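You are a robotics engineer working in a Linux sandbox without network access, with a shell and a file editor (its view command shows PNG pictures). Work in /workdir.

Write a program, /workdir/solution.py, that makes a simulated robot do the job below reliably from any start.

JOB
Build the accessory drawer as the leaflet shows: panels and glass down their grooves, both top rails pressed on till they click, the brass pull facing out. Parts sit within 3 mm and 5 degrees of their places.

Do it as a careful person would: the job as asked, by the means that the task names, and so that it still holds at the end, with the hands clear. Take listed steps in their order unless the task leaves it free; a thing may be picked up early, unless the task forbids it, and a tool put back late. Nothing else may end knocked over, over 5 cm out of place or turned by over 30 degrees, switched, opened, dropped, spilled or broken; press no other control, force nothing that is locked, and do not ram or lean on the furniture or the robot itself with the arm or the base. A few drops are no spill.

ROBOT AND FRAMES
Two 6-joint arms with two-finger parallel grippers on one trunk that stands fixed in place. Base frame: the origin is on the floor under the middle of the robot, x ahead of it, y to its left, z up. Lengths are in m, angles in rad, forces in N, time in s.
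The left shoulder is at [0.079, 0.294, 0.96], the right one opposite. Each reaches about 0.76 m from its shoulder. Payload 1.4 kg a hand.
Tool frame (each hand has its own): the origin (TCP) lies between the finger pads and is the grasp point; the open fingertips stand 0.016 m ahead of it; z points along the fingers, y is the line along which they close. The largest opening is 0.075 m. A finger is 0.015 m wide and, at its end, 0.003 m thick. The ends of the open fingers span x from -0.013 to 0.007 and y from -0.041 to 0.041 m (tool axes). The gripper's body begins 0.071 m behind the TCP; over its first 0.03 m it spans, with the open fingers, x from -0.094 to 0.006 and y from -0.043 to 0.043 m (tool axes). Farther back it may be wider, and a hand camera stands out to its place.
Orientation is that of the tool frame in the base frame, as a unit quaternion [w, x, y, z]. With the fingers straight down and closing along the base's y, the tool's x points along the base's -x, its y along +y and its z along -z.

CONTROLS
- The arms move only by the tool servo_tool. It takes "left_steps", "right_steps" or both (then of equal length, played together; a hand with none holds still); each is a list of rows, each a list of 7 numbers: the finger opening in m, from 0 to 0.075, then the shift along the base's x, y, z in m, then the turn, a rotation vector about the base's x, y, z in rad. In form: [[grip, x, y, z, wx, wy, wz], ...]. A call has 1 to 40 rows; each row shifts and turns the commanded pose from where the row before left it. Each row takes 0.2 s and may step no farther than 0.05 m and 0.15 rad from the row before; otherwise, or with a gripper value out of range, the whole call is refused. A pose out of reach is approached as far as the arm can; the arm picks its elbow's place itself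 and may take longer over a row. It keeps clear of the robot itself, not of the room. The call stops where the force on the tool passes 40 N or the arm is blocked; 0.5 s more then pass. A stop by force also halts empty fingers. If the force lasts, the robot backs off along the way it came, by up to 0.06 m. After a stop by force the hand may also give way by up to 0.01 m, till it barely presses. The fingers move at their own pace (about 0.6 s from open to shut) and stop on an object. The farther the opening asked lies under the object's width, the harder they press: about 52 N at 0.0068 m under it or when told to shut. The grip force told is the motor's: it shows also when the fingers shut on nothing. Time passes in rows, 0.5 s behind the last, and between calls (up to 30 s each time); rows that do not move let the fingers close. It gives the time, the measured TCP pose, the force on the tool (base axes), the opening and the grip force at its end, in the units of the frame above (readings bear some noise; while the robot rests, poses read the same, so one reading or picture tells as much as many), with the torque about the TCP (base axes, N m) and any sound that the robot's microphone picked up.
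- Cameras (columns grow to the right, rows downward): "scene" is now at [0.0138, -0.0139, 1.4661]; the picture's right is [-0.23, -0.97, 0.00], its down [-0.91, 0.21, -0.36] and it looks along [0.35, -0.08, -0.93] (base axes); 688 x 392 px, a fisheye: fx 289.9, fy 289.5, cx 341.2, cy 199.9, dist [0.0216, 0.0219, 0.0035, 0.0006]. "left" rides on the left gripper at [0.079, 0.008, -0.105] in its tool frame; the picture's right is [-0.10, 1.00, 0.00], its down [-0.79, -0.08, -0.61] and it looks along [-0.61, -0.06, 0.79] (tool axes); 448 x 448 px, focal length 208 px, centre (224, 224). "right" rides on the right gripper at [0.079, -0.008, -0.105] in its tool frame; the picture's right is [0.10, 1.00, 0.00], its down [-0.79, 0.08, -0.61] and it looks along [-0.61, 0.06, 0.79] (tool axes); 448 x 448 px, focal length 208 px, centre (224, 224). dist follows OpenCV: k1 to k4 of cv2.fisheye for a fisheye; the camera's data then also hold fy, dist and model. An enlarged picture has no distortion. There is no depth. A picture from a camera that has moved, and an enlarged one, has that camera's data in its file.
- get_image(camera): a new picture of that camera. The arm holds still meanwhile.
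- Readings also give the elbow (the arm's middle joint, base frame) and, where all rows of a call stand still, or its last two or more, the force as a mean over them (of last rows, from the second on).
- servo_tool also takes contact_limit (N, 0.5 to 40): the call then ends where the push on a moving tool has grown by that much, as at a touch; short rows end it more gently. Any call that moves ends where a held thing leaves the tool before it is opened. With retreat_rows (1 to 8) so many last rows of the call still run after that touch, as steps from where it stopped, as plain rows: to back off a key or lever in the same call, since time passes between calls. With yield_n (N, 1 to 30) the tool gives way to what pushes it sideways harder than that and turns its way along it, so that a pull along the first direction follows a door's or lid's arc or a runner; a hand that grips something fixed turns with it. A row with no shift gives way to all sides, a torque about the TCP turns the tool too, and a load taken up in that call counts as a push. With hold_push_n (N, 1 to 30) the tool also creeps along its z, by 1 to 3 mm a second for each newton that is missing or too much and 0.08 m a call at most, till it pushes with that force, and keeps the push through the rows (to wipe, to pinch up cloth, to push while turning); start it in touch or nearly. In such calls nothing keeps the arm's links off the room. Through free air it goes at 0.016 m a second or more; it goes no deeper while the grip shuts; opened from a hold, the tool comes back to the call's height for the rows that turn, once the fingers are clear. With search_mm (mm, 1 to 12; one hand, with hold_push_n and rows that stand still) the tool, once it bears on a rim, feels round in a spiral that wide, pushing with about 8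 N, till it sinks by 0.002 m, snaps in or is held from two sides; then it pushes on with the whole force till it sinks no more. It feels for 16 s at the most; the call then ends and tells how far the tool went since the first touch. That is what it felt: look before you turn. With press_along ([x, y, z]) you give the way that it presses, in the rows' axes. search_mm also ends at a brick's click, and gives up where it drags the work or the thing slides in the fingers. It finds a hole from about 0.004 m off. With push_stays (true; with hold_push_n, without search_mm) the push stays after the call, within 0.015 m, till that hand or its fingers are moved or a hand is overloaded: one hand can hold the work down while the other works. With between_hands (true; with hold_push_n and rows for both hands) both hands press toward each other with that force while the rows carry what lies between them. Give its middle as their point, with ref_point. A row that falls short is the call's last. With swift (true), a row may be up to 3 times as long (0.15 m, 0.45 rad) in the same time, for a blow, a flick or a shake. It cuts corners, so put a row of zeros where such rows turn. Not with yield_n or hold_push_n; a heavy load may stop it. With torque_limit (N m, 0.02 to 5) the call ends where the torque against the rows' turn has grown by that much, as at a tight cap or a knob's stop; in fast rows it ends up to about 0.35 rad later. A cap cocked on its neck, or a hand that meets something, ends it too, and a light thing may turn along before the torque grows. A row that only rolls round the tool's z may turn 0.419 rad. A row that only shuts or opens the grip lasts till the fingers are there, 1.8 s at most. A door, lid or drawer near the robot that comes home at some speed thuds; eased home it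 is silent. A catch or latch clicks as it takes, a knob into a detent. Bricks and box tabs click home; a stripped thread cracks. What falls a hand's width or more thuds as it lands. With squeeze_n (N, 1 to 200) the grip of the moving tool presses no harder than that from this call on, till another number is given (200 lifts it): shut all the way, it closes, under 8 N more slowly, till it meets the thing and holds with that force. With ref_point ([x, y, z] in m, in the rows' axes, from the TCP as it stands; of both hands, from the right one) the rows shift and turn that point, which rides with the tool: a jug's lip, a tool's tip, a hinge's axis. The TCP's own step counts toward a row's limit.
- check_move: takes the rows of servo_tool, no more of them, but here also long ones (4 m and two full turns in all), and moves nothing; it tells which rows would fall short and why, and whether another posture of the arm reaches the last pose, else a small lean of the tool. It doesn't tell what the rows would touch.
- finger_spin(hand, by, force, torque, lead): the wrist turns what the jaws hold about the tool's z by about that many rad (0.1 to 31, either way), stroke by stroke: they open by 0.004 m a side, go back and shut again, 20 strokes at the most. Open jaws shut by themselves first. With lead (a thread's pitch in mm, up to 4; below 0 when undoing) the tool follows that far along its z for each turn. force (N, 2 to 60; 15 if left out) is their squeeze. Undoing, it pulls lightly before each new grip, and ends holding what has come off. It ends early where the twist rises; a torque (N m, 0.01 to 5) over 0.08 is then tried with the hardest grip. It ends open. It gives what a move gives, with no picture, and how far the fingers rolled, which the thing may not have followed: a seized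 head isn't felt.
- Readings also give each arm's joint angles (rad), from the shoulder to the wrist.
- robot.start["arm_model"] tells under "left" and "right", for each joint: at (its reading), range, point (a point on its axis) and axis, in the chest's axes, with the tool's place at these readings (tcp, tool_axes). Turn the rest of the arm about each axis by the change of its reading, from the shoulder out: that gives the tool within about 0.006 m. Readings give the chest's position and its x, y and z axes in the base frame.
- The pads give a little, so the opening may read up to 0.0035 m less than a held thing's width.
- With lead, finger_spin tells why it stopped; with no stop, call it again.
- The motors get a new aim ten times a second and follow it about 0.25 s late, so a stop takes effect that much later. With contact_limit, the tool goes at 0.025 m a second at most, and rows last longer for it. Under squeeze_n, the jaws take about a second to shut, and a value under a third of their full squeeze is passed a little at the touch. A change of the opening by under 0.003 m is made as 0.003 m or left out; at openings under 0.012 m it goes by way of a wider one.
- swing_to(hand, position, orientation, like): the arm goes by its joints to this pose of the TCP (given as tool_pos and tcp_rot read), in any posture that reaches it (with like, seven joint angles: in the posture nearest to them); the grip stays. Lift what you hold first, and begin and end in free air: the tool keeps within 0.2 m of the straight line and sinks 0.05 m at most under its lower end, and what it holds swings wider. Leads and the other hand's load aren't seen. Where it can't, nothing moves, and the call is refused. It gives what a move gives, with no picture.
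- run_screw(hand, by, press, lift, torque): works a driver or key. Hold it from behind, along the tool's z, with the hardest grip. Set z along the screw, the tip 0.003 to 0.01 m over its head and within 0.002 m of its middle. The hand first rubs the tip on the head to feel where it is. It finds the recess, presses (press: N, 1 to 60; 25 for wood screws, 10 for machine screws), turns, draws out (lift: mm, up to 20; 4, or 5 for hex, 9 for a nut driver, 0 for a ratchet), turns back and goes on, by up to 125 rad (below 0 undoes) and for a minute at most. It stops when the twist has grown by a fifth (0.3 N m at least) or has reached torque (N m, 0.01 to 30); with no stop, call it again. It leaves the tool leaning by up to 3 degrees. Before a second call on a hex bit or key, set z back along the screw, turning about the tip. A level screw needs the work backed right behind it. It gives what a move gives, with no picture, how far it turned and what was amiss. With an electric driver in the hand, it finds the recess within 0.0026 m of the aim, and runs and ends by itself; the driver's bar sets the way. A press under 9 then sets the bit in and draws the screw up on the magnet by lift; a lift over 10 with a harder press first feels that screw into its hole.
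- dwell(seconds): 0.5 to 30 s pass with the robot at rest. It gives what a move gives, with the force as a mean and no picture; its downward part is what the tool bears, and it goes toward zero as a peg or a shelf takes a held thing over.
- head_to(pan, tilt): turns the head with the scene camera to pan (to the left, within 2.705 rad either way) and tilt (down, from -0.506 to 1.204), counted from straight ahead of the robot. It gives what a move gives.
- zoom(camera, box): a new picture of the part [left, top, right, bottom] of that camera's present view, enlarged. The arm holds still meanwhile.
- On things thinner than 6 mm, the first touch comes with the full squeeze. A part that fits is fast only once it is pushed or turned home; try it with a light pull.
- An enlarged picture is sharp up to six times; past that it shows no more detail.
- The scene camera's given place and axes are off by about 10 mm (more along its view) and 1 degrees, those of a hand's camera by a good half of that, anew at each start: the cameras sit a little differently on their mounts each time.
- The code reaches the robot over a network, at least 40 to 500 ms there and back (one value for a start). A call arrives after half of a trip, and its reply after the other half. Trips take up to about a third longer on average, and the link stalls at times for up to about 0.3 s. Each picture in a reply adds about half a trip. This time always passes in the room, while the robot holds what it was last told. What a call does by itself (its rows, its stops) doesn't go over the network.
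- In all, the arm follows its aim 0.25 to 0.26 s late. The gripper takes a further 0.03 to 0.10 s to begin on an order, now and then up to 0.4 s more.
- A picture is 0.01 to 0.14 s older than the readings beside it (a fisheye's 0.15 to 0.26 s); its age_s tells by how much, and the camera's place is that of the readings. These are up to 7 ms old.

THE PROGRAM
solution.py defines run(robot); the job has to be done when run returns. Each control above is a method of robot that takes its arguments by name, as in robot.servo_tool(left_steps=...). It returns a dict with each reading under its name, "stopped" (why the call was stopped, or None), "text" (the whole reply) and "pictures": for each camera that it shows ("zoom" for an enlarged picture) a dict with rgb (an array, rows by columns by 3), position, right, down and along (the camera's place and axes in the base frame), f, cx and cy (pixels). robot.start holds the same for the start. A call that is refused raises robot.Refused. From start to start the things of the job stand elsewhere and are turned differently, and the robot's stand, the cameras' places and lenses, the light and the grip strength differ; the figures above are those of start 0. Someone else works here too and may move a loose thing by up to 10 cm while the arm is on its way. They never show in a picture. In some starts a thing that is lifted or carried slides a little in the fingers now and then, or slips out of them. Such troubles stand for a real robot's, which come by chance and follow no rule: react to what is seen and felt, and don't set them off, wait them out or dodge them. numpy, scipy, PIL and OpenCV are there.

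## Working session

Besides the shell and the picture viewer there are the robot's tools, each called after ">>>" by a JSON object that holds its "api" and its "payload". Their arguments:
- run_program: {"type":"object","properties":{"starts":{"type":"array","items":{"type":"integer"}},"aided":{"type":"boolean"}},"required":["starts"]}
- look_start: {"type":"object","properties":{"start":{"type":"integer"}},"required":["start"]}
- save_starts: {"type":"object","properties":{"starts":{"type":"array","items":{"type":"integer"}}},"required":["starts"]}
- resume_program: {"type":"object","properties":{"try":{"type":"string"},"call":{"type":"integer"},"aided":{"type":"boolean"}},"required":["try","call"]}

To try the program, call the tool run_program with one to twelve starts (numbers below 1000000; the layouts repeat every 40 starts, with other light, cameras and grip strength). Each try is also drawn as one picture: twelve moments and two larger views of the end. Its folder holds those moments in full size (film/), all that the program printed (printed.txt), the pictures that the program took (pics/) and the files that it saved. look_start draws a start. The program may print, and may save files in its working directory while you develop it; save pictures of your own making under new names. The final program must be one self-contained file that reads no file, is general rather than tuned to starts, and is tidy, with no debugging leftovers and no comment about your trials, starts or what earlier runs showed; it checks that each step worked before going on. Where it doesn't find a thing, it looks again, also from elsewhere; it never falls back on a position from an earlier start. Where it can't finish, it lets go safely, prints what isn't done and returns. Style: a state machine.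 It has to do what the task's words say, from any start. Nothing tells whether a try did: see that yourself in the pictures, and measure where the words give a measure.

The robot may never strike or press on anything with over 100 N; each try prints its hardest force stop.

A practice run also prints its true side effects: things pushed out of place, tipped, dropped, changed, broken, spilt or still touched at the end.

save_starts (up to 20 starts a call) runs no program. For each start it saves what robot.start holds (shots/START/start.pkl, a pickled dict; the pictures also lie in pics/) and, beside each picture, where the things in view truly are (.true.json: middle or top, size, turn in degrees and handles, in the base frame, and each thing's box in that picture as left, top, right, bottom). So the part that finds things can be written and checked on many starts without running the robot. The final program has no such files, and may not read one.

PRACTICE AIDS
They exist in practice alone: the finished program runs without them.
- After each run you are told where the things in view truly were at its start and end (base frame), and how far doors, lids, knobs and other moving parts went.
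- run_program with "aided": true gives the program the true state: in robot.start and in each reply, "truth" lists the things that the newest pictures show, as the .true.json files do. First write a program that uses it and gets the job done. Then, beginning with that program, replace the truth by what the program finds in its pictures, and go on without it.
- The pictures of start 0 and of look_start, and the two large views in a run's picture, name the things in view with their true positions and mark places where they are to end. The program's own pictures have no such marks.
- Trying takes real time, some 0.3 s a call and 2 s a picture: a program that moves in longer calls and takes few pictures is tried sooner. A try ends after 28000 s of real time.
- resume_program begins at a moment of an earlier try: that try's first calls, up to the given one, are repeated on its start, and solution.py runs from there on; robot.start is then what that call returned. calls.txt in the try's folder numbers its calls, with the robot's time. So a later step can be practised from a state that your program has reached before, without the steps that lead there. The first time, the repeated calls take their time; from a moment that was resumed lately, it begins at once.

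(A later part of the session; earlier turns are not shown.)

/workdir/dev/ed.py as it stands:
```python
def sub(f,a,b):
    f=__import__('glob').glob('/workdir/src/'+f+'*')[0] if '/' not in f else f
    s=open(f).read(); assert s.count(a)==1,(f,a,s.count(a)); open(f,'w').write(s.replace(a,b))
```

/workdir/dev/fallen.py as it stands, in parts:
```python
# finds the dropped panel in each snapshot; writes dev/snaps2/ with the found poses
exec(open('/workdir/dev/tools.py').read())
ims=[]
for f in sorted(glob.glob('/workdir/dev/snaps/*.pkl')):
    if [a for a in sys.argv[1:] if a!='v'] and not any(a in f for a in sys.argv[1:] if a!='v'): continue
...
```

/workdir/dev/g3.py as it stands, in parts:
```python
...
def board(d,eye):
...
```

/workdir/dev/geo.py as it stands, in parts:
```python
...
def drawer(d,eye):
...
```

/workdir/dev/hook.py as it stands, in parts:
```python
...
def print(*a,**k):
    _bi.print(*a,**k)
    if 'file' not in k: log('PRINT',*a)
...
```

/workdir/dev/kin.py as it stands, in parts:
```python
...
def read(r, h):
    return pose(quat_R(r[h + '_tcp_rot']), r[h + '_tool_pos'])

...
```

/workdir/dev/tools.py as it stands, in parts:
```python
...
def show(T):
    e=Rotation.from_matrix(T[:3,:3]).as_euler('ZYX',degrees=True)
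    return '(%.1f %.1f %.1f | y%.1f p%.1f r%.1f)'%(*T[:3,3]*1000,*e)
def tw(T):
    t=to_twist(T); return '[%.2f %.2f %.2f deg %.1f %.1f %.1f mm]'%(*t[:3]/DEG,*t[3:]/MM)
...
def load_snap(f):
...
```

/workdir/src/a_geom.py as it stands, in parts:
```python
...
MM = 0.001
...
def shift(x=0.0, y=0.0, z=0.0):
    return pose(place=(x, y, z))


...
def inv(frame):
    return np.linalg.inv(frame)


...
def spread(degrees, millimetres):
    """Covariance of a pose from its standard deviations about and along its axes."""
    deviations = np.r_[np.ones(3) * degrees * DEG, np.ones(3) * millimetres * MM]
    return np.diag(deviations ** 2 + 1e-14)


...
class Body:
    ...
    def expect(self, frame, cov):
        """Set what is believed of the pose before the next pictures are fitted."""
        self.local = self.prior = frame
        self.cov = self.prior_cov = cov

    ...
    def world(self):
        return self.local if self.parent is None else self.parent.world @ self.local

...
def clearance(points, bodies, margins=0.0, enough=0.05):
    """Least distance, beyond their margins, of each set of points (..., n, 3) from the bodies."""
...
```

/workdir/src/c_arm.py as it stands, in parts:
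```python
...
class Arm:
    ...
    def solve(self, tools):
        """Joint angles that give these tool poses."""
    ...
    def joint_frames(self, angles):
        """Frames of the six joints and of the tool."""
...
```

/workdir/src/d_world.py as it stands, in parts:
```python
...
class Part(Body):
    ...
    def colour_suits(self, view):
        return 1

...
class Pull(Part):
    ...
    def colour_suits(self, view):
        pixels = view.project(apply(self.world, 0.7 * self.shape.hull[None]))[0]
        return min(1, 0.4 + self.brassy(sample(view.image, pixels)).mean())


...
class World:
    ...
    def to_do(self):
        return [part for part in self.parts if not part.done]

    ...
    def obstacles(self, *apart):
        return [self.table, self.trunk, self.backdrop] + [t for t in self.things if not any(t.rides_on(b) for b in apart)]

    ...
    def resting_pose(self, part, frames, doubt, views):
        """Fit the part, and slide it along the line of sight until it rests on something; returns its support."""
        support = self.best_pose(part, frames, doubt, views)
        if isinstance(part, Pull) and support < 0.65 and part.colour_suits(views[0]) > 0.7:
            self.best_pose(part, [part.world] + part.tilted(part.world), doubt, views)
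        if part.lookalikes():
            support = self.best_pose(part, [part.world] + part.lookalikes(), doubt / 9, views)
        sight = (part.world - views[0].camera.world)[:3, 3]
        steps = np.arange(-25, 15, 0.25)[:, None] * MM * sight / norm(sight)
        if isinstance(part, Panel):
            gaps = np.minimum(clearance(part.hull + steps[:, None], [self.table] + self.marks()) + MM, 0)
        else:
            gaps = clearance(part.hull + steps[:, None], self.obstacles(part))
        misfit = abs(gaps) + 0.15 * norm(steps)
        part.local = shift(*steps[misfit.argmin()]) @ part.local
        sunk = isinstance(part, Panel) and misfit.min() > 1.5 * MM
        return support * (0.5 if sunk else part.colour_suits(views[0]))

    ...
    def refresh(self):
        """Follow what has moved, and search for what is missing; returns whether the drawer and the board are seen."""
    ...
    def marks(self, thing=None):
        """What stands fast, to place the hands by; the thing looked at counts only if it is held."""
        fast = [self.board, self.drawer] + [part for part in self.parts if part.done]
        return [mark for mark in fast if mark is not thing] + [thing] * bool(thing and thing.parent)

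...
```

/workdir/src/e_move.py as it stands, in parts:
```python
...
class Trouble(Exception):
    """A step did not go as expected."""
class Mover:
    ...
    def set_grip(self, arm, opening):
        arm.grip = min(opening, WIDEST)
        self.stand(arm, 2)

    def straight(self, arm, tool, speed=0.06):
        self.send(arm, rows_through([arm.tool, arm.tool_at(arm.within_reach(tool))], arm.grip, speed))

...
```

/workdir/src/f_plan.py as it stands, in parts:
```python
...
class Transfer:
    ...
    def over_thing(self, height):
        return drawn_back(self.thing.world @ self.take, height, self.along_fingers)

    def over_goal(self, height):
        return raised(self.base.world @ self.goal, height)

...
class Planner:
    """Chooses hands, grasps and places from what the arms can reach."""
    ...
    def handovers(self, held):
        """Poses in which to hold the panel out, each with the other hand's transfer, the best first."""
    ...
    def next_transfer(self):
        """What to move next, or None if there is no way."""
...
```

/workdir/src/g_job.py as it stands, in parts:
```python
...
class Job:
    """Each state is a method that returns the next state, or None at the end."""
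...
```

```bash
cd /workdir && cat src/g_job.py && cat dev/drop.py dev/tools.py dev/mk
```

```text
# ---------------------------------------------------------------- the state machine

class Job:
    """Each state is a method that returns the next state, or None at the end."""
    STEADY = spread(0.4, 0.8)
    ARRIVED = spread(0.8, 3)
    PATIENCE = 8

    def __init__(self, robot):
        self.robot = robot
        self.world = World(robot)
        self.mover = Mover(self.world)
        self.planner = Planner(self.world)
        self.task = self.watcher = self.offset = self.allowance = None
        self.troubles = self.misses = 0
        self.head_angles = cycle([(0, 1.06), (-0.15, 1.0), (0.1, 1.1)])

    def run(self):
        state = self.wake
        while state is not None:
            try:
                state = state()
            except (Trouble, self.robot.Refused) as trouble:
                print('%s: %s' % (state.__name__, trouble))
                self.troubles += 1
                state = self.recover if self.troubles < 2 * self.PATIENCE else None
        left = [part.name for part in self.world.to_do]
        print('Not done: %s.' % ', '.join(left) if left else 'The drawer is built.')

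    # looking and deciding

    def wake(self):
        for arm in self.world.arms:
            calibrated = self.world.calibrate_hand(arm)
            self.mover.park(arm)
            if not calibrated:
                self.world.calibrate_hand(arm)
        return self.survey

    def survey(self):
        for pan, tilt in islice(self.head_angles, 3):
            self.world.update(self.robot.head_to(pan=pan, tilt=tilt))
            if self.world.survey():
                return self.look_round
        print('The work board and the drawer floor were not found.')
        return None

    def look_round(self):
        for arm in sorted(self.world.arms, key=lambda arm: arm is not self.watcher):
            self.mover.park(arm)
        self.task = None
        if self.troubles >= self.PATIENCE or not self.world.to_do:
            return None
        if not self.world.refresh():
            self.troubles += 1
            return self.survey
        return self.plan if self.world.to_do[0].found else self.search

    def search(self):
        """Look over the table with the hands' cameras for a part that the head does not see."""
        world, part = self.world, self.world.to_do[0]
        for arm in world.arms:
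            for y, heading in ((0.5, 30), (0.25, 0), (0.0, -30)):
                turn = tool_turn(arm.side * heading * DEG + 0.5 * np.sin(2 * self.troubles), -10 * DEG)
                self.mover.travel(arm, pose(turn, (0.47, arm.side * y, BOARD_TOP + 0.17)))
                views = world.hand_views(arm)
                world.observe(views, world.marks())
                if world.find_part(part, views, arm):
                    return self.plan
            self.mover.park(arm)
        raise Trouble('the %s is not to be seen' % part.name)

    def plan(self):
        self.task = self.planner.next_transfer()
        if self.task is None:
            raise Trouble('no hand can bring the %s to its place' % self.world.to_do[0].name)
        return self.approach

    # taking hold

    def approach(self):
        task, arm, thing = self.task, self.task.arm, self.task.thing
        if not task.giver:
            self.mover.park(self.world.other(arm))
        arm.grip = task.opening
        self.mover.travel(arm, task.over_thing(thing.DEPTH + 0.04))
        if self.world.examine(arm, thing) < 0.45:
            raise Trouble('the %s is not where it was seen' % thing.name)
        if task.giver or near(task.origin, thing.world, 4 if thing.fallen else 8 + 4 * min(self.troubles, 2), 12):
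            return self.straddle if task.opening == WIDEST else self.descend
        self.troubles += 0.5
        return self.plan

    def descend(self):
        task, arm, thing = self.task, self.task.arm, self.task.thing
        for height in (thing.DEPTH + 0.012, 0.001, 0, 0):
            self.mover.straight(arm, task.over_thing(height))
            if self.world.glance(arm, thing, thing.doubt / 16) < 0.35 and height > thing.DEPTH:
                raise Trouble('the %s has moved' % thing.name)
            if near(task.over_thing(0), arm.hand.world, 3, (1 if height else 2.5) + 120 * thing.DEPTH):
                return self.grasp
        if not near(task.over_thing(0), arm.hand.world, 5, 6.5):
            raise Trouble('the fingers do not get round the %s' % thing.name)
        self.mover.relax(arm)
        return self.grasp

    def straddle(self):
        """Bring the fingers down over a lying panel, which they barely span."""
        task, arm, panel = self.task, self.task.arm, self.task.thing
        lined_up, tips = False, np.array([[0, 0, 0.016]])
        clear = (abs(apply(task.take, tips)[0, 1]) + panel.shape.half[1] + 0.007) / abs(task.take[1, 2])
        for _ in range(12):
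            self.mover.straight(arm, task.over_thing(-MM if lined_up else clear), 0.04)
            if self.world.glance(arm, panel, panel.doubt / 16) < 0.35:
                raise Trouble('the %s has moved' % panel.name)
            offset = inv(task.over_thing(0)) @ arm.hand.world
            _, aside, deeper = (apply(offset, tips) - tips)[0]
            if deeper > -1.2 * MM and abs(aside) < 2.5 * MM:
                return self.grasp
            if lined_up and abs(aside) > 2 * MM:
                self.mover.relax(arm)
            lined_up = abs(aside) < (2 if lined_up else 0.8) * MM and near(np.eye(4), offset, 2.5, 100)
        raise Trouble('the fingers do not get round the %s' % panel.name)

    def push(self):
        task = self.task
        self.mover.straight(task.arm, task.over_goal(0) @ inv(task.origin) @ task.thing.world @ task.hold, 0.03)
        task.thing.local = task.over_goal(0)
        self.troubles += 0.5
        return self.release

    def grasp(self):
        task, arm, thing = self.task, self.task.arm, self.task.thing
        if isinstance(task, Push):
            return self.push
        self.mover.set_grip(arm, 0)
        if not task.gripped:
            raise Trouble('the fingers did not shut squarely on the %s' % thing.name)
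        if thing is self.world.drawer:
            return self.drag
        begun = task.entered
        slip = to_twist(inv(arm.hand.world) @ task.over_thing(0)) * [0, 1, 0, 1, 0, 1]
        thing.parent, thing.local, arm.load = arm.hand, from_twist(slip) @ inv(task.hold), thing
        if task.giver:
            task.giver.arm.load = None
            self.mover.let_go(task.giver.arm, task.giver.opening, along_fingers=True)
            self.mover.park(task.giver.arm)
        return self.watch if begun else self.lift

    def offer(self):
        """Hold a panel out to the other hand, which is to take it with a better grasp."""
        arm = self.task.arm
        for tool, task in islice(self.planner.handovers(self.task), 6 * self.task.setbacks, 60, 2):
            if self.mover.can_travel(arm, tool):
                self.mover.travel(arm, tool)
                self.mover.straight(arm, tool)
                self.check_load()
                self.task = task
                return self.approach
        raise Trouble('the %s cannot be handed over' % self.task.thing.name)

    def drag(self):
        """Slide the drawer along its path, correcting each step by where it has got to."""
        world, arm, drawer = self.world, self.task.arm, self.world.drawer
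        for step, frame in enumerate(world.board.world @ np.r_[self.task.goal[1:], self.task.goal[-1:]]):
            before = arm.hand.world
            self.mover.straight(arm, frame @ inv(drawer.world) @ before, 0.04)
            turn = yaw_of(arm.hand.world @ inv(before))
            drawer.local = flat_pose(*arm.hand.world[:2, 3], turn) @ inv(flat_pose(*before[:2, 3], 0)) @ drawer.local
            lost = step % 2 and world.best_pose(drawer, [drawer.local], drawer.DOUBT, [world.close_view(drawer.box)]) < 0.45
            if lost or not near(arm.aim, arm.tool, 25, 70):
                raise Trouble('the drawer does not follow the hand')
        return self.release

    def check_load(self):
        part_shows, marks_show = self.world.see_load(self.task.arm)
        if not self.task.gripped or part_shows < 0.3:
            raise Trouble('the %s does not show in the hand' % self.task.thing.name)
        if marks_show < 0.45:
            raise Trouble('the drawer is not where it was seen')

    def lift(self):
        self.mover.lift_clear(self.task.arm)
        self.check_load()
        self.mover.draw_in(self.task.arm)
        return self.carry

    # setting down

    def move_over_goal(self, height, aside=(0, 0)):
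        self.mover.straight(self.task.arm, self.task.over_goal(height) @ shift(*aside) @ inv(self.task.thing.local), 0.04)

    def measure(self, doubt=None):
        """Find how far the part's ends are from the goal."""
        task, part = self.task, self.task.thing
        if self.world.compare(task, self.watcher, doubt) < 0.55:
            self.world.locate(self.watcher)
            if self.world.compare(task, self.watcher, self.ARRIVED) < 0.45:
                raise Trouble('the %s or its place is not where it should be' % part.name)
        self.offset = part.offset_from(task.over_goal(0))

    def carry(self):
        task = self.task
        if not task.base:
            return self.offer
        self.mover.travel(task.arm, task.over_goal(task.entry + 0.032) @ inv(task.thing.local))
        self.check_load()
        return self.watch if task.entry else self.lay_down

    def lay_down(self):
        for height in (0.008, 0.0):
            self.move_over_goal(height)
        return self.release

    def watch(self):
        """Bring the free hand's camera to where it sees the part go in."""
        self.watcher, free = self.task.arm, self.world.other(self.task.arm)
        free.grip = WIDEST
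        for tool in self.planner.lookouts(self.task):
            if self.mover.can_travel(free, tool):
                self.watcher = free
                self.task.lookouts.append(tool)
                self.mover.travel(free, tool)
                self.world.locate(free)
                break
        self.world.clicks = self.misses = 0
        self.allowance = np.zeros(2)
        return self.tell_way_round if isinstance(self.task.thing, Pull) else self.align

    def tell_way_round(self):
        task, part = self.task, self.task.thing
        self.measure(self.ARRIVED)
        believed = part.local
        self.world.confirm(part, [task.arm, self.watcher])
        if near(believed, part.local, 90, 10):
            return self.align
        task.origin = task.origin @ HALF_TURN
        self.troubles += 1
        return self.put_back

    def align(self):
        task, part = self.task, self.task.thing
        for attempt in range(12):
            self.measure(self.STEADY if attempt else self.ARRIVED)
            gaps = self.offset[:, 2] - task.entry
            if task.entered:
                return self.lower
            roll = to_twist(inv(task.over_goal(0)) @ part.world)[0]
            sideways = abs(self.offset[:, :2] - self.allowance) / part.PLAY
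            error = max(sideways.max(), np.ptp(gaps) / (1.5 * MM), abs(roll) / DEG)
            if error < 1 + attempt / 8 and gaps.max() < 0.008:
                return self.enter
            self.move_over_goal(task.entry + (0.0045 if error < 4 else 0.009), self.allowance)
        raise Trouble('the %s cannot be held over its place' % part.name)

    def enter(self):
        """Go down into the guides; after a miss, allow for the way in which the part strayed."""
        task = self.task
        for _ in range(2):
            heights = self.offset[:, 2]
            self.mover.rise(task.arm, task.entry - 0.009 - heights.mean(), 0.03)
            self.measure(2 * self.STEADY)
            if task.entered:
                return self.lower
            if self.offset[:, 2].max() > task.entry - 0.0012:
                break
        self.misses += 1
        if self.misses > 4:
            raise Trouble('the %s does not go in' % task.thing.name)
        self.allowance = (self.allowance - 0.7 * self.offset[:, :2].mean(0)).clip(-1.5 * MM, 1.5 * MM)
        self.mover.relax(task.arm)
        self.mover.rise(task.arm, task.entry + 0.008 - self.offset[:, 2].min())
        return self.align

    def lower(self):
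        clicks = self.task.thing.CLICKS
        for _ in range(3):
            if self.offset[:, 2].max() < (0.003 if clicks else 0.0012):
                break
            self.mover.rise(self.task.arm, -self.offset[:, 2].mean() - 0.004, 0.04)
            self.measure()
        if not self.task.entered:
            raise Trouble('the %s has left its guides' % self.task.thing.name)
        return self.press if clicks else self.release

    def press(self):
        for force in (14, 22, 30):
            if not self.world.clicks:
                self.mover.press(self.task.arm, force)
        return self.release

    def release(self):
        self.mover.let_go(self.task.arm, self.task.opening)
        return self.check if self.task.base is self.world.drawer else self.look_round

    def check(self):
        part = self.task.thing
        self.measure()
        if (abs(self.offset) > np.array([2.8, 2, 2]) * MM).any():
            raise Trouble('the %s does not sit in its place' % part.name)
        if isinstance(part, Pull) and not self.world.confirm(part, [self.task.arm, self.watcher]):
            raise Trouble('the %s sits askew or the wrong way round' % part.name)
        if part.CLICKS and not self.world.clicks and self.offset[:, 2].mean() > 0.7 * MM:
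            raise Trouble('the %s has not clicked home' % part.name)
        part.parent, part.local, part.done = self.world.drawer, self.task.goal, True
        self.troubles = 0
        return self.look_round

    # when something went wrong

    def recover(self):
        task = self.task
        if task and task.giver and task.giver.arm.load:
            self.task = task.giver
            self.mover.let_go(task.arm, task.opening, along_fingers=True)
            return self.recover
        if task and task.arm.load:
            task.setbacks += 1
            self.mover.set_grip(task.arm, 0)
            if task.arm.opening > task.width / 4 and task.setbacks < 7:
                return {5: self.put_back if task.base else self.put_down, 6: self.put_down}.get(task.setbacks, self.regain)
        if task and task not in task.thing.failures:
            task.thing.failures.append(task)
        if task and (task.arm.load or not task.arm.parked):
            opening = max(task.opening, task.arm.opening + 0.01 * (task.arm.grip == 0))
            self.mover.let_go(task.arm, opening, task.along_fingers and not task.arm.load)
        return self.look_round

    def regain(self):
        """With the part still in the hand: get clear, look again, and go on or take it back."""
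        task, arm = self.task, self.task.arm
        self.mover.park(self.world.other(arm))
        self.mover.relax(arm)
        if clearance(arm.load.hull, self.world.obstacles(arm.hand)) < 0.015:
            self.mover.lift_clear(arm)
        self.world.follow_drawer(self.world.overview())
        self.check_load()
        if task.base and (task.setbacks > 2 or np.isinf(arm.strain(task.over_goal(task.entry) @ inv(arm.load.local)))):
            task.turn_back(self.world.board)
        return self.carry

    def put_back(self):
        """Set the part down where it came from."""
        task = self.task
        task.turn_back(self.world.board)
        self.mover.park(self.world.other(task.arm))
        self.mover.travel(task.arm, task.over_goal(0.04) @ inv(task.thing.local))
        return self.lay_down

    def put_down(self):
        """With no way back, lower the part onto whatever is under it."""
        arm, drops = self.task.arm, np.arange(0, 0.4, 0.002)
        free = clearance(apply(arm.hand.world, arm.laden_hull) - drops[:, None, None] * [0, 0, 1], self.world.obstacles(arm.hand))
        self.mover.rise(arm, -drops[(free < 0).argmax()], 0.04)
        return self.release


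def run(robot):
    Job(robot).run()
# practice only: open the fingers on one panel over its rack, look at how it lies, and end
_carry=Job.carry; _plan=Job.plan; _st={}
def carry(j):
    t=j.task; a=t.arm; p=t.thing; w=j.world
    rng=_st.setdefault('rng',np.random.default_rng(int(j.robot.start['pictures']['scene']['rgb'].sum())))
    k=_st.setdefault('k',rng.choice([0,0,1,2,3,3,3]))
    if p is w.parts[k] and t.base is w.drawer and 'did' not in _st:
        _st['did']=1
        j.mover.straight(a,shift(rng.uniform(-.015,.015),rng.choice([-1,1])*rng.uniform(.004,.012),rng.uniform(.03,.08))@a.hand.world)
        j.mover.set_grip(a,0.03); raise Trouble('TEST let go of '+p.name)
    return _carry(j)
def plan(j):
    if 'did' in _st: return None
    return _plan(j)
Job.carry=carry; Job.plan=plan
import glob,pickle,json,time,sys,os
import numpy as np,cv2
os.system("rm -f /tmp/a.png")
np.set_printoptions(precision=3,suppress=True,linewidth=170)
for f in sorted(glob.glob('/workdir/src/*.py')): exec(compile(open(f).read(),f,'exec'))
def overlay(view,bodies,scenery=None,k=1,step=5):
    im=np.asarray(view.lens['rgb'])[...,::-1].copy()
    if k!=1: im=cv2.resize(im,None,fx=k,fy=k,interpolation=cv2.INTER_CUBIC)
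    cols=[(0,0,255),(0,200,0),(255,0,255),(255,100,0),(0,140,255),(200,200,0)]
    for i,b in enumerate(bodies):
        if not len(b.shape.points): continue
        p,px,n=view.edge_points(b,scenery or bodies,step/k,5000)
        for u,v in (px+.5)*k-.5: cv2.circle(im,(int(round(u*4)),int(round(v*4))),3,cols[i%6],-1,cv2.LINE_AA,2)
    return im
def mont(ims,cols,size=None,out='/tmp/a.png'):
    size=size or ims[0].shape[1]
    ims=[cv2.resize(i,(size,int(i.shape[0]*size/i.shape[1])),interpolation=cv2.INTER_AREA if i.shape[1]>size else cv2.INTER_CUBIC) for i in ims]
    h=max(i.shape[0] for i in ims); rows=(len(ims)+cols-1)//cols
    W=np.zeros((rows*h,cols*size,3),np.uint8)
    for k,i in enumerate(ims): W[k//cols*h:k//cols*h+i.shape[0],k%cols*size:(k%cols+1)*size]=i
    cv2.imwrite(out,W)
def label(im,t):
    cv2.putText(im,str(t),(4,16),cv2.FONT_HERSHEY_SIMPLEX,0.55,(0,0,0),3); cv2.putText(im,str(t),(4,16),cv2.FONT_HERSHEY_SIMPLEX,0.55,(0,255,255),1); return im
def show(T):
    e=Rotation.from_matrix(T[:3,:3]).as_euler('ZYX',degrees=True)
    return '(%.1f %.1f %.1f | y%.1f p%.1f r%.1f)'%(*T[:3,3]*1000,*e)
def tw(T):
    t=to_twist(T); return '[%.2f %.2f %.2f deg %.1f %.1f %.1f mm]'%(*t[:3]/DEG,*t[3:]/MM)
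def sd(c):
    t=np.sqrt(np.diag(c)); return '<%.2f %.2f %.2f deg %.2f %.2f %.2f mm>'%(*t[:3]/DEG,*t[3:]/MM)
def load_log(d):
    out=[]; f=open(d+'/log.pkl','rb')
    while True:
        try: out.append(pickle.load(f))
        except EOFError: return out
class EndOfLog(BaseException): pass
class Replay:
    class Refused(Exception): pass
    def __init__(s,d):
        s.d=d; s.log=load_log(d); s.n=0; s.t=0
        fs=sorted((f for f in os.listdir(d+'/pics') if f.endswith('png') and not f.startswith('000')),key=lambda f:int(f.split('_')[0]))
        s.files=dict(zip([e[0] for e in s.log[1:] if e[3].get('pictures')],fs)); s.start=s.get(0)
    def get(s,n):
        r=dict(s.log[n][3]); s.t=r.get('time_s',s.t)
        if 'refused' in r: raise s.Refused(r['refused'])
        r['pictures']={c:dict(p,rgb=cv2.imread(s.d+'/pics/'+(s.files[n] if n else '000_%s.png'%c))[...,::-1]) for c,p in r['pictures'].items()}
        return r
    def __getattr__(s,name):
        def call(**a):
            s.n+=1
            if s.n>=len(s.log) or s.log[s.n][1]!=name: raise EndOfLog((s.n,name))
            return s.get(s.n)
        return call
def true_things(s):
    T={}
    for c in ('scene','left','right'):
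        for t in json.load(open(f'/workdir/shots/{s%40}/pics/000_{c}.true.json'))['things']:
            if 'size' in t: T[(t['name'],tuple(t['centre']))]=t
    return list(T.values())
log=print
def det_sets():
    class O: start=pickle.load(open('/workdir/shots/0/start.pkl','rb'))
    for s,head,L,pics,T in pickle.load(open('/workdir/dev/det.pkl','rb')):
        w=World(O); w.arms=[]; w.head.local=head
        for p in w.parts[:4]: p.found=True
        for b,l in zip(w.things,L): b.local=l
        yield s,w,[View(p,w.head) for p in pics],[(t,View(p,w.head),f) for t,p,f in T]
def crop(im,view,body,m=15):
    px=view.project(body.box)[0]; c=(px.min(0)+px.max(0))/2; h=(px.max(0)-px.min(0)).max()/2+m
    k=im.shape[0]/view.size[1]
    return cv2.getRectSubPix(im,(int(2*h*k),)*2,tuple(map(float,c*k)))
def true_world(s):
    class O: start=pickle.load(open('/workdir/shots/%d/start.pkl'%s,'rb'))
    w=World(O); P={}
    for t in true_things(s):
        n=t['name'][:2]; T=flat_pose(*t['centre'][:2],(t['yaw']+(90 if n in('si','to') else 0))*DEG,t['centre'][2])
        if n=='br': T=shift(z=.001)@T@pose(rot_x(t['tilt']*DEG))
        if n=='to': T=shift(z=.001)@T
        P.setdefault(n,[]).append(T)
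    w.board.local=P['ba'][0]@inv(w.parts[0].rack); w.board.local[2,3]=BOARD_TOP
    w.drawer.local=P['dr'][0]; w.drawer.local[2,3]=BOARD_TOP
    for p,T in zip(w.parts,P['ba']+P['si']+P['gl']+(P['to']*2)[:2]+P['br']): p.local=T; p.found=True
    if len(P['to'])==1: w.parts[5].found=False
    return w
_RP={}
def load_case(c):
    R=_RP.setdefault(c['d'],None) or Replay(c['d']); _RP[c['d']]=R
    if not hasattr(R,'w') or not isinstance(R.__dict__.get('w'),World): R.w=World(R)
    w=R.w; B=[w.head,w.board,w.drawer]+w.parts+[b for a in w.arms for b in a.bodies]
    for b,l,p in zip(B,c['local'],c['parent']): b.expect(l,spread(0,0)); b.parent=None if p is None else B[p]
    for p,f,dn in zip(w.parts,c['found'],c['done']): p.found=f; p.done=dn
    for a,t,l in zip(w.arms,c['tool'],c['load']): a.tool=t; a.load=B[l] if l else None
    views=[View(list(R.get(n)['pictures'].values())[0],B[k]) for n,k in zip(c['ns'],c['cams'])]
    return w,B,views
def load_snap(f):
    _RP.clear(); __import__('gc').collect()
    c=pickle.load(open(f,'rb')); w,B,_=load_case(c); R=_RP[c['d']]; pics=[]
    for a,(e,ec),t in zip(w.arms,c['error'],c['tool']): a.error,a.error_cov=e,ec; a.angles=a.solve(t); a.predict()
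    for n in range(c['n']+1,len(R.log)):
        if R.log[n][1]!='zoom': break
        pics.append(R.get(n)['pictures']['zoom'])
    views=[View(p,w.head) for p in pics[:20]]
    def cv(points,arm=None):
        def sc(v):
            px,dp=v.project(points); return v.frames(px,dp).mean()*3+np.ptp(px,axis=0).max()/v.size[0]-norm(px.mean(0)/v.size-0.5)
        return max(views,key=sc)
    w.close_view=cv; w.overview=lambda: views[:3]
    return w
#!/bin/sh
cd /workdir; cat src/*.py dev/rec.py dev/hook.py $@ > solution.py; python3 -m pyflakes solution.py 2>/dev/null; python3 -c "import runpy; runpy.run_path('solution.py')"
```

```bash
cd /workdir && export OMP_NUM_THREADS=1 && cat dev/fallen.py dev/hook.py dev/rec.py && cat > dev/recov.py <<'EOF'
exec(open('/workdir/dev/tools.py').read())
names=[a for a in sys.argv[1:] if a!='v'] or ['']
def hold(task):
    p,a=task.thing,task.arm
    p.parent,p.local,a.load=a.hand,inv(task.hold),p
def put(arm,tool):
    arm.tool=tool; arm.angles=arm.solve(tool); arm.hand.expect(tool,spread(0,0))
    for link,frame in zip(arm.links,arm.joint_frames(arm.angles)[1:]): link.local=frame
def fingers(arm,o):
    arm.opening=o
    for f,s in zip(arm.fingers,(1,-1)): f.local=shift(y=s*o/2)
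for f in sorted(glob.glob('/workdir/dev/snaps/*.pkl')):
    if not any(n in f for n in names): continue
    w=load_snap(f); w.refresh(); P=Planner(w); p=w.to_do[0]
    print('==',os.path.basename(f),p.name,'fallen',p.fallen,show(inv(w.board.world)@p.world))
    for step in range(4):
        t0=time.time(); t=P.next_transfer()
        if t is None: print('  None %.1fs'%(time.time()-t0)); break
        print('  %s %s %s take %s base %s  %.1fs'%(type(t).__name__,t.thing.name,t.arm.name,show(t.take),t.base and type(t.base).__name__,time.time()-t0))
        if isinstance(t,Push):
            print('    pushed by',tw(inv(p.world)@t.over_goal(0))); p.local=t.over_goal(0); continue
        if t.thing is w.drawer: w.drawer.local=w.board.world@t.goal[-1]; continue
        if t.thing is not p: t.thing.local=t.over_goal(0); continue
        put(t.arm,t.over_thing(0)); hold(t); fingers(t.arm,t.width)
        while t.base is None:
            t0=time.time(); o=list(islice(P.handovers(t),30))
            print('    handovers',len(o),'%.1fs'%(time.time()-t0))
            if not o: break
            tool,n=o[0]; put(t.arm,tool)
            print('    give',show(tool),'panel',show(p.world),'taker',n.arm.name,show(n.over_thing(0)),'base',n.base and 'drawer')
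            put(n.arm,n.over_thing(0)); t.arm.load=None; hold(n); fingers(n.arm,n.width); t=n
        break
EOF
timeout 560 python3 dev/recov.py 2>&1 | tail -80
```

```text
# finds the dropped panel in each snapshot; writes dev/snaps2/ with the found poses
exec(open('/workdir/dev/tools.py').read())
ims=[]
for f in sorted(glob.glob('/workdir/dev/snaps/*.pkl')):
    if [a for a in sys.argv[1:] if a!='v'] and not any(a in f for a in sys.argv[1:] if a!='v'): continue
    w=load_snap(f); views=w.overview(); w.follow_drawer(views); p=w.to_do[0]
    if '12_10' in f: p.local=w.board.world@p.rack
    else:
        class T: origin=shift(9)
        p.failures=[T]
    rp=w.resting_pose; out=[]
    def g(*a):
        r=rp(*a); out.append('%.2f'%r+(show(p.world)+'\n' if 'v' in sys.argv else '')); return r
    w.resting_pose=g; t=time.time(); w.find_part(p,views); print(os.path.basename(f),show(p.world),' '.join(out),'%.0fs'%(time.time()-t))
    v=w.close_view(p.box); ims.append(label(overlay(v,[p],w.things,step=12),os.path.basename(f)))
mont(ims,min(len(ims),4),600 if len(ims)<3 else 320)
np.set_printoptions(precision=2,suppress=True,linewidth=170)
import functools as _ft
def _wrap(cls,name,after=None,before=None):
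    f=getattr(cls,name)
    @_ft.wraps(f)
    def g(s,*a,**k):
        if before: before(s,*a,**k)
        r=f(s,*a,**k)
        if after: after(s,r,*a,**k)
        return r
    setattr(cls,name,g)
def _nm(b): return getattr(b,'name','board')
_fits=[]
_wrap(World,'fit',lambda w,r,*a: _fits.append(r))
def _obs(w,shows,views,marks,thing=None,doubts=None):
    arms=[a for a in w.arms if any(v.camera is a.camera for v in views)]
    k=int(len(_fits)>1 and _fits[1].support()-0.04>_fits[0].support()); fit=w._last=_fits[k]
    sup=lambda bs:'/'.join('%02.0f'%(100*fit.support(bs,[v])) for v in views)
    log('  ',w.robot.n,'obs'+['','n','W'][len(_fits)-1+k],' '.join(a.name[0]+tw(inv(a.tool)@a.hand.world) for a in arms),'M',sup(marks),*(['T',sup([thing]),'d'+tw(inv(thing.prior)@thing.local)] if thing else []))
_wrap(World,'observe',_obs,lambda *a: _fits.clear())
_wrap(World,'best_pose',lambda w,r,b,fr,d,v: log('  ',w.robot.n,'best',_nm(b),'%.2f'%r,show(b.world)),lambda *a: _fits.clear())
_wrap(World,'listen',lambda w,r,rd: log('  ',w.robot.n,'HEARD',rd['heard']) if rd.get('heard') else None)
def _task(p,t):
    if t: log(type(t).__name__.upper().replace('TRANSFER','TASK'),t.thing.name,t.arm.name,'to',t.base and _nm(t.base),'take',show(t.take),*([] if t.goal is None else ['goal',show(t.goal if t.goal.ndim==2 else t.goal[-1]),t.goal.shape[:-2]]))
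_wrap(Job,'approach',None,lambda j: (log(j.robot.n,'%.0fs'%j.robot.t,'APPROACH'), j.task.giver and (_task(0,j.task),log('   meeting',show(j.task.thing.world)))))
_wrap(Planner,'next_transfer',_task)
_wrap(Mover,'can_travel',lambda m,r,a,t: log('   lookout',r and show(t)))
_wrap(Job,'measure',lambda j,r,d=None: log('      OFF',(j.offset/MM).ravel().round(1),'roll %.1f'%(to_twist(inv(j.task.over_goal(0))@j.task.thing.world)[0]/DEG),'lead',((j.task.arm.aim-j.task.arm.tool)[:3,3]/MM).round(0),'inhand',tw(j.task.hold@inv(j.task.arm.hand.world)@j.task.thing.world)))
_wrap(Mover,'set_grip',lambda m,r,a,o: log('   grip',a.opening))
_wrap(Mover,'stand',lambda m,r,a,c,**k: log('   push',k['hold_push_n'],a.force,show(a.tool)) if k.get('hold_push_n') else None)
for _n,_f in list(vars(Job).items()):
    if callable(_f) and _f.__code__.co_argcount==1 and _n not in ('run','check_load') and not hasattr(_f,'__wrapped__'):
        _wrap(Job,_n,None,lambda j,_n=_n: log(j.robot.n,'%.0fs'%j.robot.t,_n.upper()))
import builtins as _bi
def print(*a,**k):
    _bi.print(*a,**k)
    if 'file' not in k: log('PRINT',*a)
def run(robot):
    global JOB
    JOB=Job(Recorder(robot))
    try: JOB.run()
    except Exception:
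        import traceback; log(traceback.format_exc()); print('CRASH',traceback.format_exc()[-300:])
import pickle as _pk, time as _tm
class Recorder:
    def __init__(s,robot):
        s._r=robot; s.start=robot.start; s.Refused=robot.Refused; s.n=0; s.f=open('log.pkl','wb'); s.truth={}; s.t=0
        s._put('start',{},robot.start)
    def _put(s,name,args,r):
        r=dict(r); r['pictures']={c:{k:v for k,v in p.items() if k!='rgb'} for c,p in r.get('pictures',{}).items()}
        s.t=r.get('time_s',s.t)
        _pk.dump((s.n,name,args,r),s.f); s.f.flush()
    def __getattr__(s,name):
        def call(**a):
            s.n+=1
            try: r=getattr(s._r,name)(**a)
            except s.Refused as e:
                s._put(name,a,{'refused':str(e)}); raise
            s._put(name,a,r); return r
        return call
def show(T):
    e=Rotation.from_matrix(T[:3,:3]).as_euler('ZYX',degrees=True)
    return '(%.1f %.1f %.1f | y%.1f p%.1f r%.1f)'%(*T[:3,3]*1000,*e)
def tw(T):
    t=to_twist(T); return '[%.1f %.1f %.1f|%.1f %.1f %.1f]'%(*t[:3]/DEG,*t[3:]/MM)
def sd(c):
    t=np.sqrt(np.diag(c)); return '<%.2f %.2f %.2f deg %.2f %.2f %.2f mm>'%(*t[:3]/DEG,*t[3:]/MM)
_logf=None
def log(*a):
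    global _logf
    if _logf is None: _logf=open('dbg.txt','w')
    print(*a,file=_logf,flush=True)
np.set_printoptions(precision=2,suppress=True,linewidth=170)
== 024_start35_73.pkl back panel fallen True (314.2 -25.2 17.6 | y89.9 p0.1 r95.7)
  Transfer back panel right take (0.0 6.0 0.0 | y-180.0 p0.0 r-90.0) base None  10.1s
    handovers 30 0.3s
    give (515.8 -4.0 941.6 | y-60.0 p40.0 r-110.0) panel (520.0 0.0 940.0 | y120.0 p-40.0 r20.0) taker left (474.4 78.9 1016.5 | y149.5 p46.0 r-157.8) base None
    handovers 30 0.2s
    give (464.1 96.8 980.7 | y41.2 p28.0 r112.8) panel (520.0 0.0 940.0 | y120.0 p-20.0 r-60.0) taker right (523.4 -45.0 937.2 | y-23.5 p33.3 r-103.1) base drawer
== 024_start60_146.pkl first side panel fallen True (-244.7 23.0 22.9 | y90.0 p-0.4 r-71.4)
  Push first side panel left take (109.5 -8.9 0.0 | y152.0 p0.0 r90.0) base Body  4.7s
    pushed by [0.00 -0.00 0.00 deg -65.0 -0.0 -0.0 mm]
  Transfer first side panel left take (-49.4 -10.1 0.0 | y173.0 p0.0 r90.0) base None  5.3s
    handovers 30 0.4s
    give (374.4 -36.1 960.1 | y53.1 p-17.5 r112.2) panel (360.0 -80.0 940.0 | y-120.0 p20.0 r-20.0) taker right (353.4 -107.2 953.3 | y-129.1 p39.5 r155.4) base drawer
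== 024_start66_89.pkl first side panel fallen True (-244.4 27.7 26.0 | y-90.0 p0.1 r72.1)
  Push first side panel right take (115.1 8.6 0.0 | y7.0 p-0.0 r90.0) base Body  5.7s
    pushed by [0.00 0.00 -0.00 deg -65.0 0.0 0.0 mm]
  Transfer first side panel left take (-51.8 6.9 0.0 | y-28.0 p0.0 r90.0) base None  3.3s
    handovers 30 0.7s
    give (334.1 45.8 910.1 | y37.5 p-19.7 r141.5) panel (360.0 80.0 940.0 | y60.0 p-40.0 r40.0) taker right (372.0 71.7 961.7 | y-126.4 p45.2 r135.7) base drawer
== 025_start0_214.pkl second side panel fallen True (-314.8 26.5 18.2 | y-90.4 p-0.1 r91.8)
  Transfer second side panel left take (13.8 6.6 0.0 | y-7.0 p-0.0 r90.0) base None  2.2s
    handovers 30 0.3s
    give (526.9 12.4 934.4 | y32.5 p44.3 r125.0) panel (520.0 0.0 940.0 | y40.0 p40.0 r40.0) taker right (473.6 -38.9 990.8 | y167.5 p35.9 r142.5) base None
    handovers 30 0.2s
    give (507.1 -73.1 967.0 | y-32.2 p46.0 r-119.5) panel (520.0 0.0 940.0 | y80.0 p20.0 r-40.0) taker left (510.2 29.3 948.8 | y56.9 p39.8 r128.2) base drawer
== 025_start12_10.pkl back panel fallen False (280.6 0.8 35.5 | y89.9 p0.1 r-0.2)
  Transfer brass pull right take (-0.0 0.0 15.0 | y180.0 p0.0 r180.0) base Body  17.6s
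  Transfer drawer floor left take (139.0 99.0 76.0 | y90.0 p0.0 r180.0) base Body  8.2s
  Transfer back panel right take (-1.9 0.0 22.6 | y180.0 p7.0 r180.0) base Drawer  8.4s
== 025_start17_199.pkl glass pane fallen True (258.6 -11.1 14.9 | y-90.0 p0.2 r-90.1)
  Transfer glass pane right take (0.0 -8.0 0.0 | y0.0 p0.0 r-90.0) base None  3.1s
    handovers 30 0.5s
    give (363.1 -6.9 1012.6 | y60.0 p-60.0 r-130.0) panel (360.0 0.0 1010.0 | y60.0 p-60.0 r-40.0) taker left (349.8 11.3 1052.6 | y35.0 p-29.3 r158.4) base drawer
== 025_start21_108.pkl back panel fallen False (281.7 10.9 35.7 | y90.0 p0.1 r0.9)
  Transfer back panel right take (-1.9 0.0 22.6 | y180.0 p7.0 r180.0) base Drawer  8.5s
== 025_start25_244.pkl glass pane fallen True (205.8 2.9 45.6 | y90.1 p-0.3 r-27.8)
  Transfer glass pane right take (24.3 0.0 23.1 | y180.0 p21.0 r180.0) base Drawer  0.4s
== 025_start26_218.pkl glass pane fallen False (215.3 -14.1 35.6 | y90.4 p-0.0 r0.5)
  Transfer glass pane right take (-1.9 0.0 22.6 | y180.0 p7.0 r180.0) base Drawer  0.4s
== 025_start30_195.pkl glass pane fallen True (257.1 -13.1 22.0 | y-91.2 p-1.5 r-60.3)
  Transfer glass pane right take (5.7 -0.0 23.1 | y-0.0 p21.0 r180.0) base Drawer  0.4s
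== 025_start3_72.pkl back panel fallen False (296.3 12.9 35.9 | y89.6 p0.0 r0.6)
  Transfer back panel right take (-7.5 0.0 22.9 | y180.0 p28.0 r180.0) base Drawer  11.7s
== 025_start5_144.pkl first side panel fallen False (-200.0 -7.5 95.8 | y89.8 p0.9 r0.8)
  Transfer first side panel left take (-7.5 0.0 22.9 | y180.0 p28.0 r180.0) base Drawer  0.8s
== 025_start9_99.pkl first side panel fallen True (-244.3 23.4 24.1 | y-90.0 p0.3 r71.4)
  Push first side panel left take (-111.3 9.1 0.0 | y-21.0 p0.0 r90.0) base Body  5.9s
    pushed by [-0.00 0.00 -0.00 deg 65.0 -0.0 0.0 mm]
  Transfer first side panel left take (49.4 10.1 0.0 | y-7.0 p-0.0 r90.0) base None  6.4s
    handovers 30 0.4s
    give (374.4 -36.1 960.1 | y53.1 p-17.5 r112.2) panel (360.0 -80.0 940.0 | y60.0 p-20.0 r20.0) taker right (353.4 -107.2 953.3 | y-129.1 p39.5 r155.4) base drawer
```

```bash
cd /workdir && export OMP_NUM_THREADS=1 && cat dev/ed.py && python3 - <<'EOF'
exec(open('dev/ed.py').read())
sub('d_','''        if isinstance(part, Panel):
            gaps = np.minimum(clearance(part.hull + steps[:, None], [self.table] + self.marks()) + MM, 0)
        else:
            gaps = clearance(part.hull + steps[:, None], self.obstacles(part))
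''','''        gaps = clearance(part.hull + steps[:, None], self.obstacles(part))
        if isinstance(part, Panel):
            sunk = -MM - clearance(part.hull + steps[:, None], [self.table] + self.marks())
            gaps = np.maximum(sunk, gaps - 6 * MM).clip(0)
''')
sub('d_','''        sunk = isinstance(part, Panel) and misfit.min() > 1.5 * MM
        return support * (0.5 if sunk else part.colour_suits(views[0]))''','''        adrift = isinstance(part, Panel) and misfit.min() > 1.5 * MM
        return support * (0.5 if adrift else part.colour_suits(views[0]))''')
EOF
cat > dev/drop.py <<'EOF'
# practice only: open the fingers on one panel over its rack; end when that panel is in its place
_carry=Job.carry; _plan=Job.plan; _st={}
def carry(j):
    t=j.task; a=t.arm; p=t.thing; w=j.world
    rng=_st.setdefault('rng',np.random.default_rng(int(j.robot.start['pictures']['scene']['rgb'].sum())))
    k=_st.setdefault('k',rng.choice([0,0,1,2,3,3,3]))
    if p is w.parts[k] and t.base is w.drawer and 'did' not in _st:
        _st['did']=p
        j.mover.straight(a,shift(rng.uniform(-.015,.015),rng.choice([-1,1])*rng.uniform(.004,.012),rng.uniform(.03,.08))@a.hand.world)
        j.mover.set_grip(a,0.03); raise Trouble('TEST let go of '+p.name)
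    return _carry(j)
def plan(j):
    for p in j.world.parts:
        if p.fallen: _st.setdefault('did',p)
    if 'did' in _st and _st['did'].done: return None
    return _plan(j)
Job.carry=carry; Job.plan=plan
EOF
timeout 500 python3 dev/fallen.py && dev/mk dev/drop.py
```

```text
def sub(f,a,b):
    f=__import__('glob').glob('/workdir/src/'+f+'*')[0] if '/' not in f else f
    s=open(f).read(); assert s.count(a)==1,(f,a,s.count(a)); open(f,'w').write(s.replace(a,b))
024_start35_73.pkl (496.0 -288.7 765.6 | y-0.5 p0.1 r95.7) 0.09 0.34 0.61 0.99 0.99 0.83 0.39 4s
024_start60_146.pkl (466.2 140.8 770.9 | y0.4 p-0.4 r-71.4) 0.08 0.44 0.53 0.99 3s
024_start66_89.pkl (399.2 115.5 774.0 | y179.4 p0.1 r72.1) 0.08 0.57 0.57 0.99 2s
025_start0_214.pkl (549.8 325.5 766.2 | y179.3 p-0.1 r91.8) 0.07 0.18 0.54 0.99 0.30 0.26 0.57 4s
025_start12_10.pkl (431.6 -337.7 783.5 | y0.8 p0.1 r-0.2) 0.98 0s
025_start17_199.pkl (385.5 -397.0 762.9 | y178.8 p0.2 r-90.1) 0.08 0.32 0.47 0.91 0.91 0.93 0.70 6s
025_start21_108.pkl (494.6 -446.2 795.2 | y1.5 p-0.5 r0.3) 0.17 0.77 0.99 1s
025_start25_244.pkl (522.5 -195.5 793.5 | y-0.6 p-0.3 r-27.8) 0.07 0.51 0.90 0.65 0.68 0.33 0.65 7s
025_start26_218.pkl (349.3 -356.7 784.6 | y-0.9 p-0.6 r0.3) 0.12 0.83 0.92 0.61 0.31 0.35 0.36 6s
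025_start30_195.pkl (371.0 -367.3 770.0 | y179.3 p-1.5 r-60.3) 0.09 0.33 0.51 0.76 0.75 0.50 0.62 7s
025_start3_72.pkl (440.9 -435.5 796.0 | y-0.1 p-0.4 r-0.1) 0.15 0.89 0.99 1s
025_start5_144.pkl (438.2 117.3 791.1 | y-1.5 p-0.5 r-0.2) 0.72 0.87 0.98 1s
025_start9_99.pkl (423.1 139.1 772.1 | y179.5 p0.3 r71.4) 0.08 0.50 0.59 0.99 0.41 0.60 0.41 4s
```

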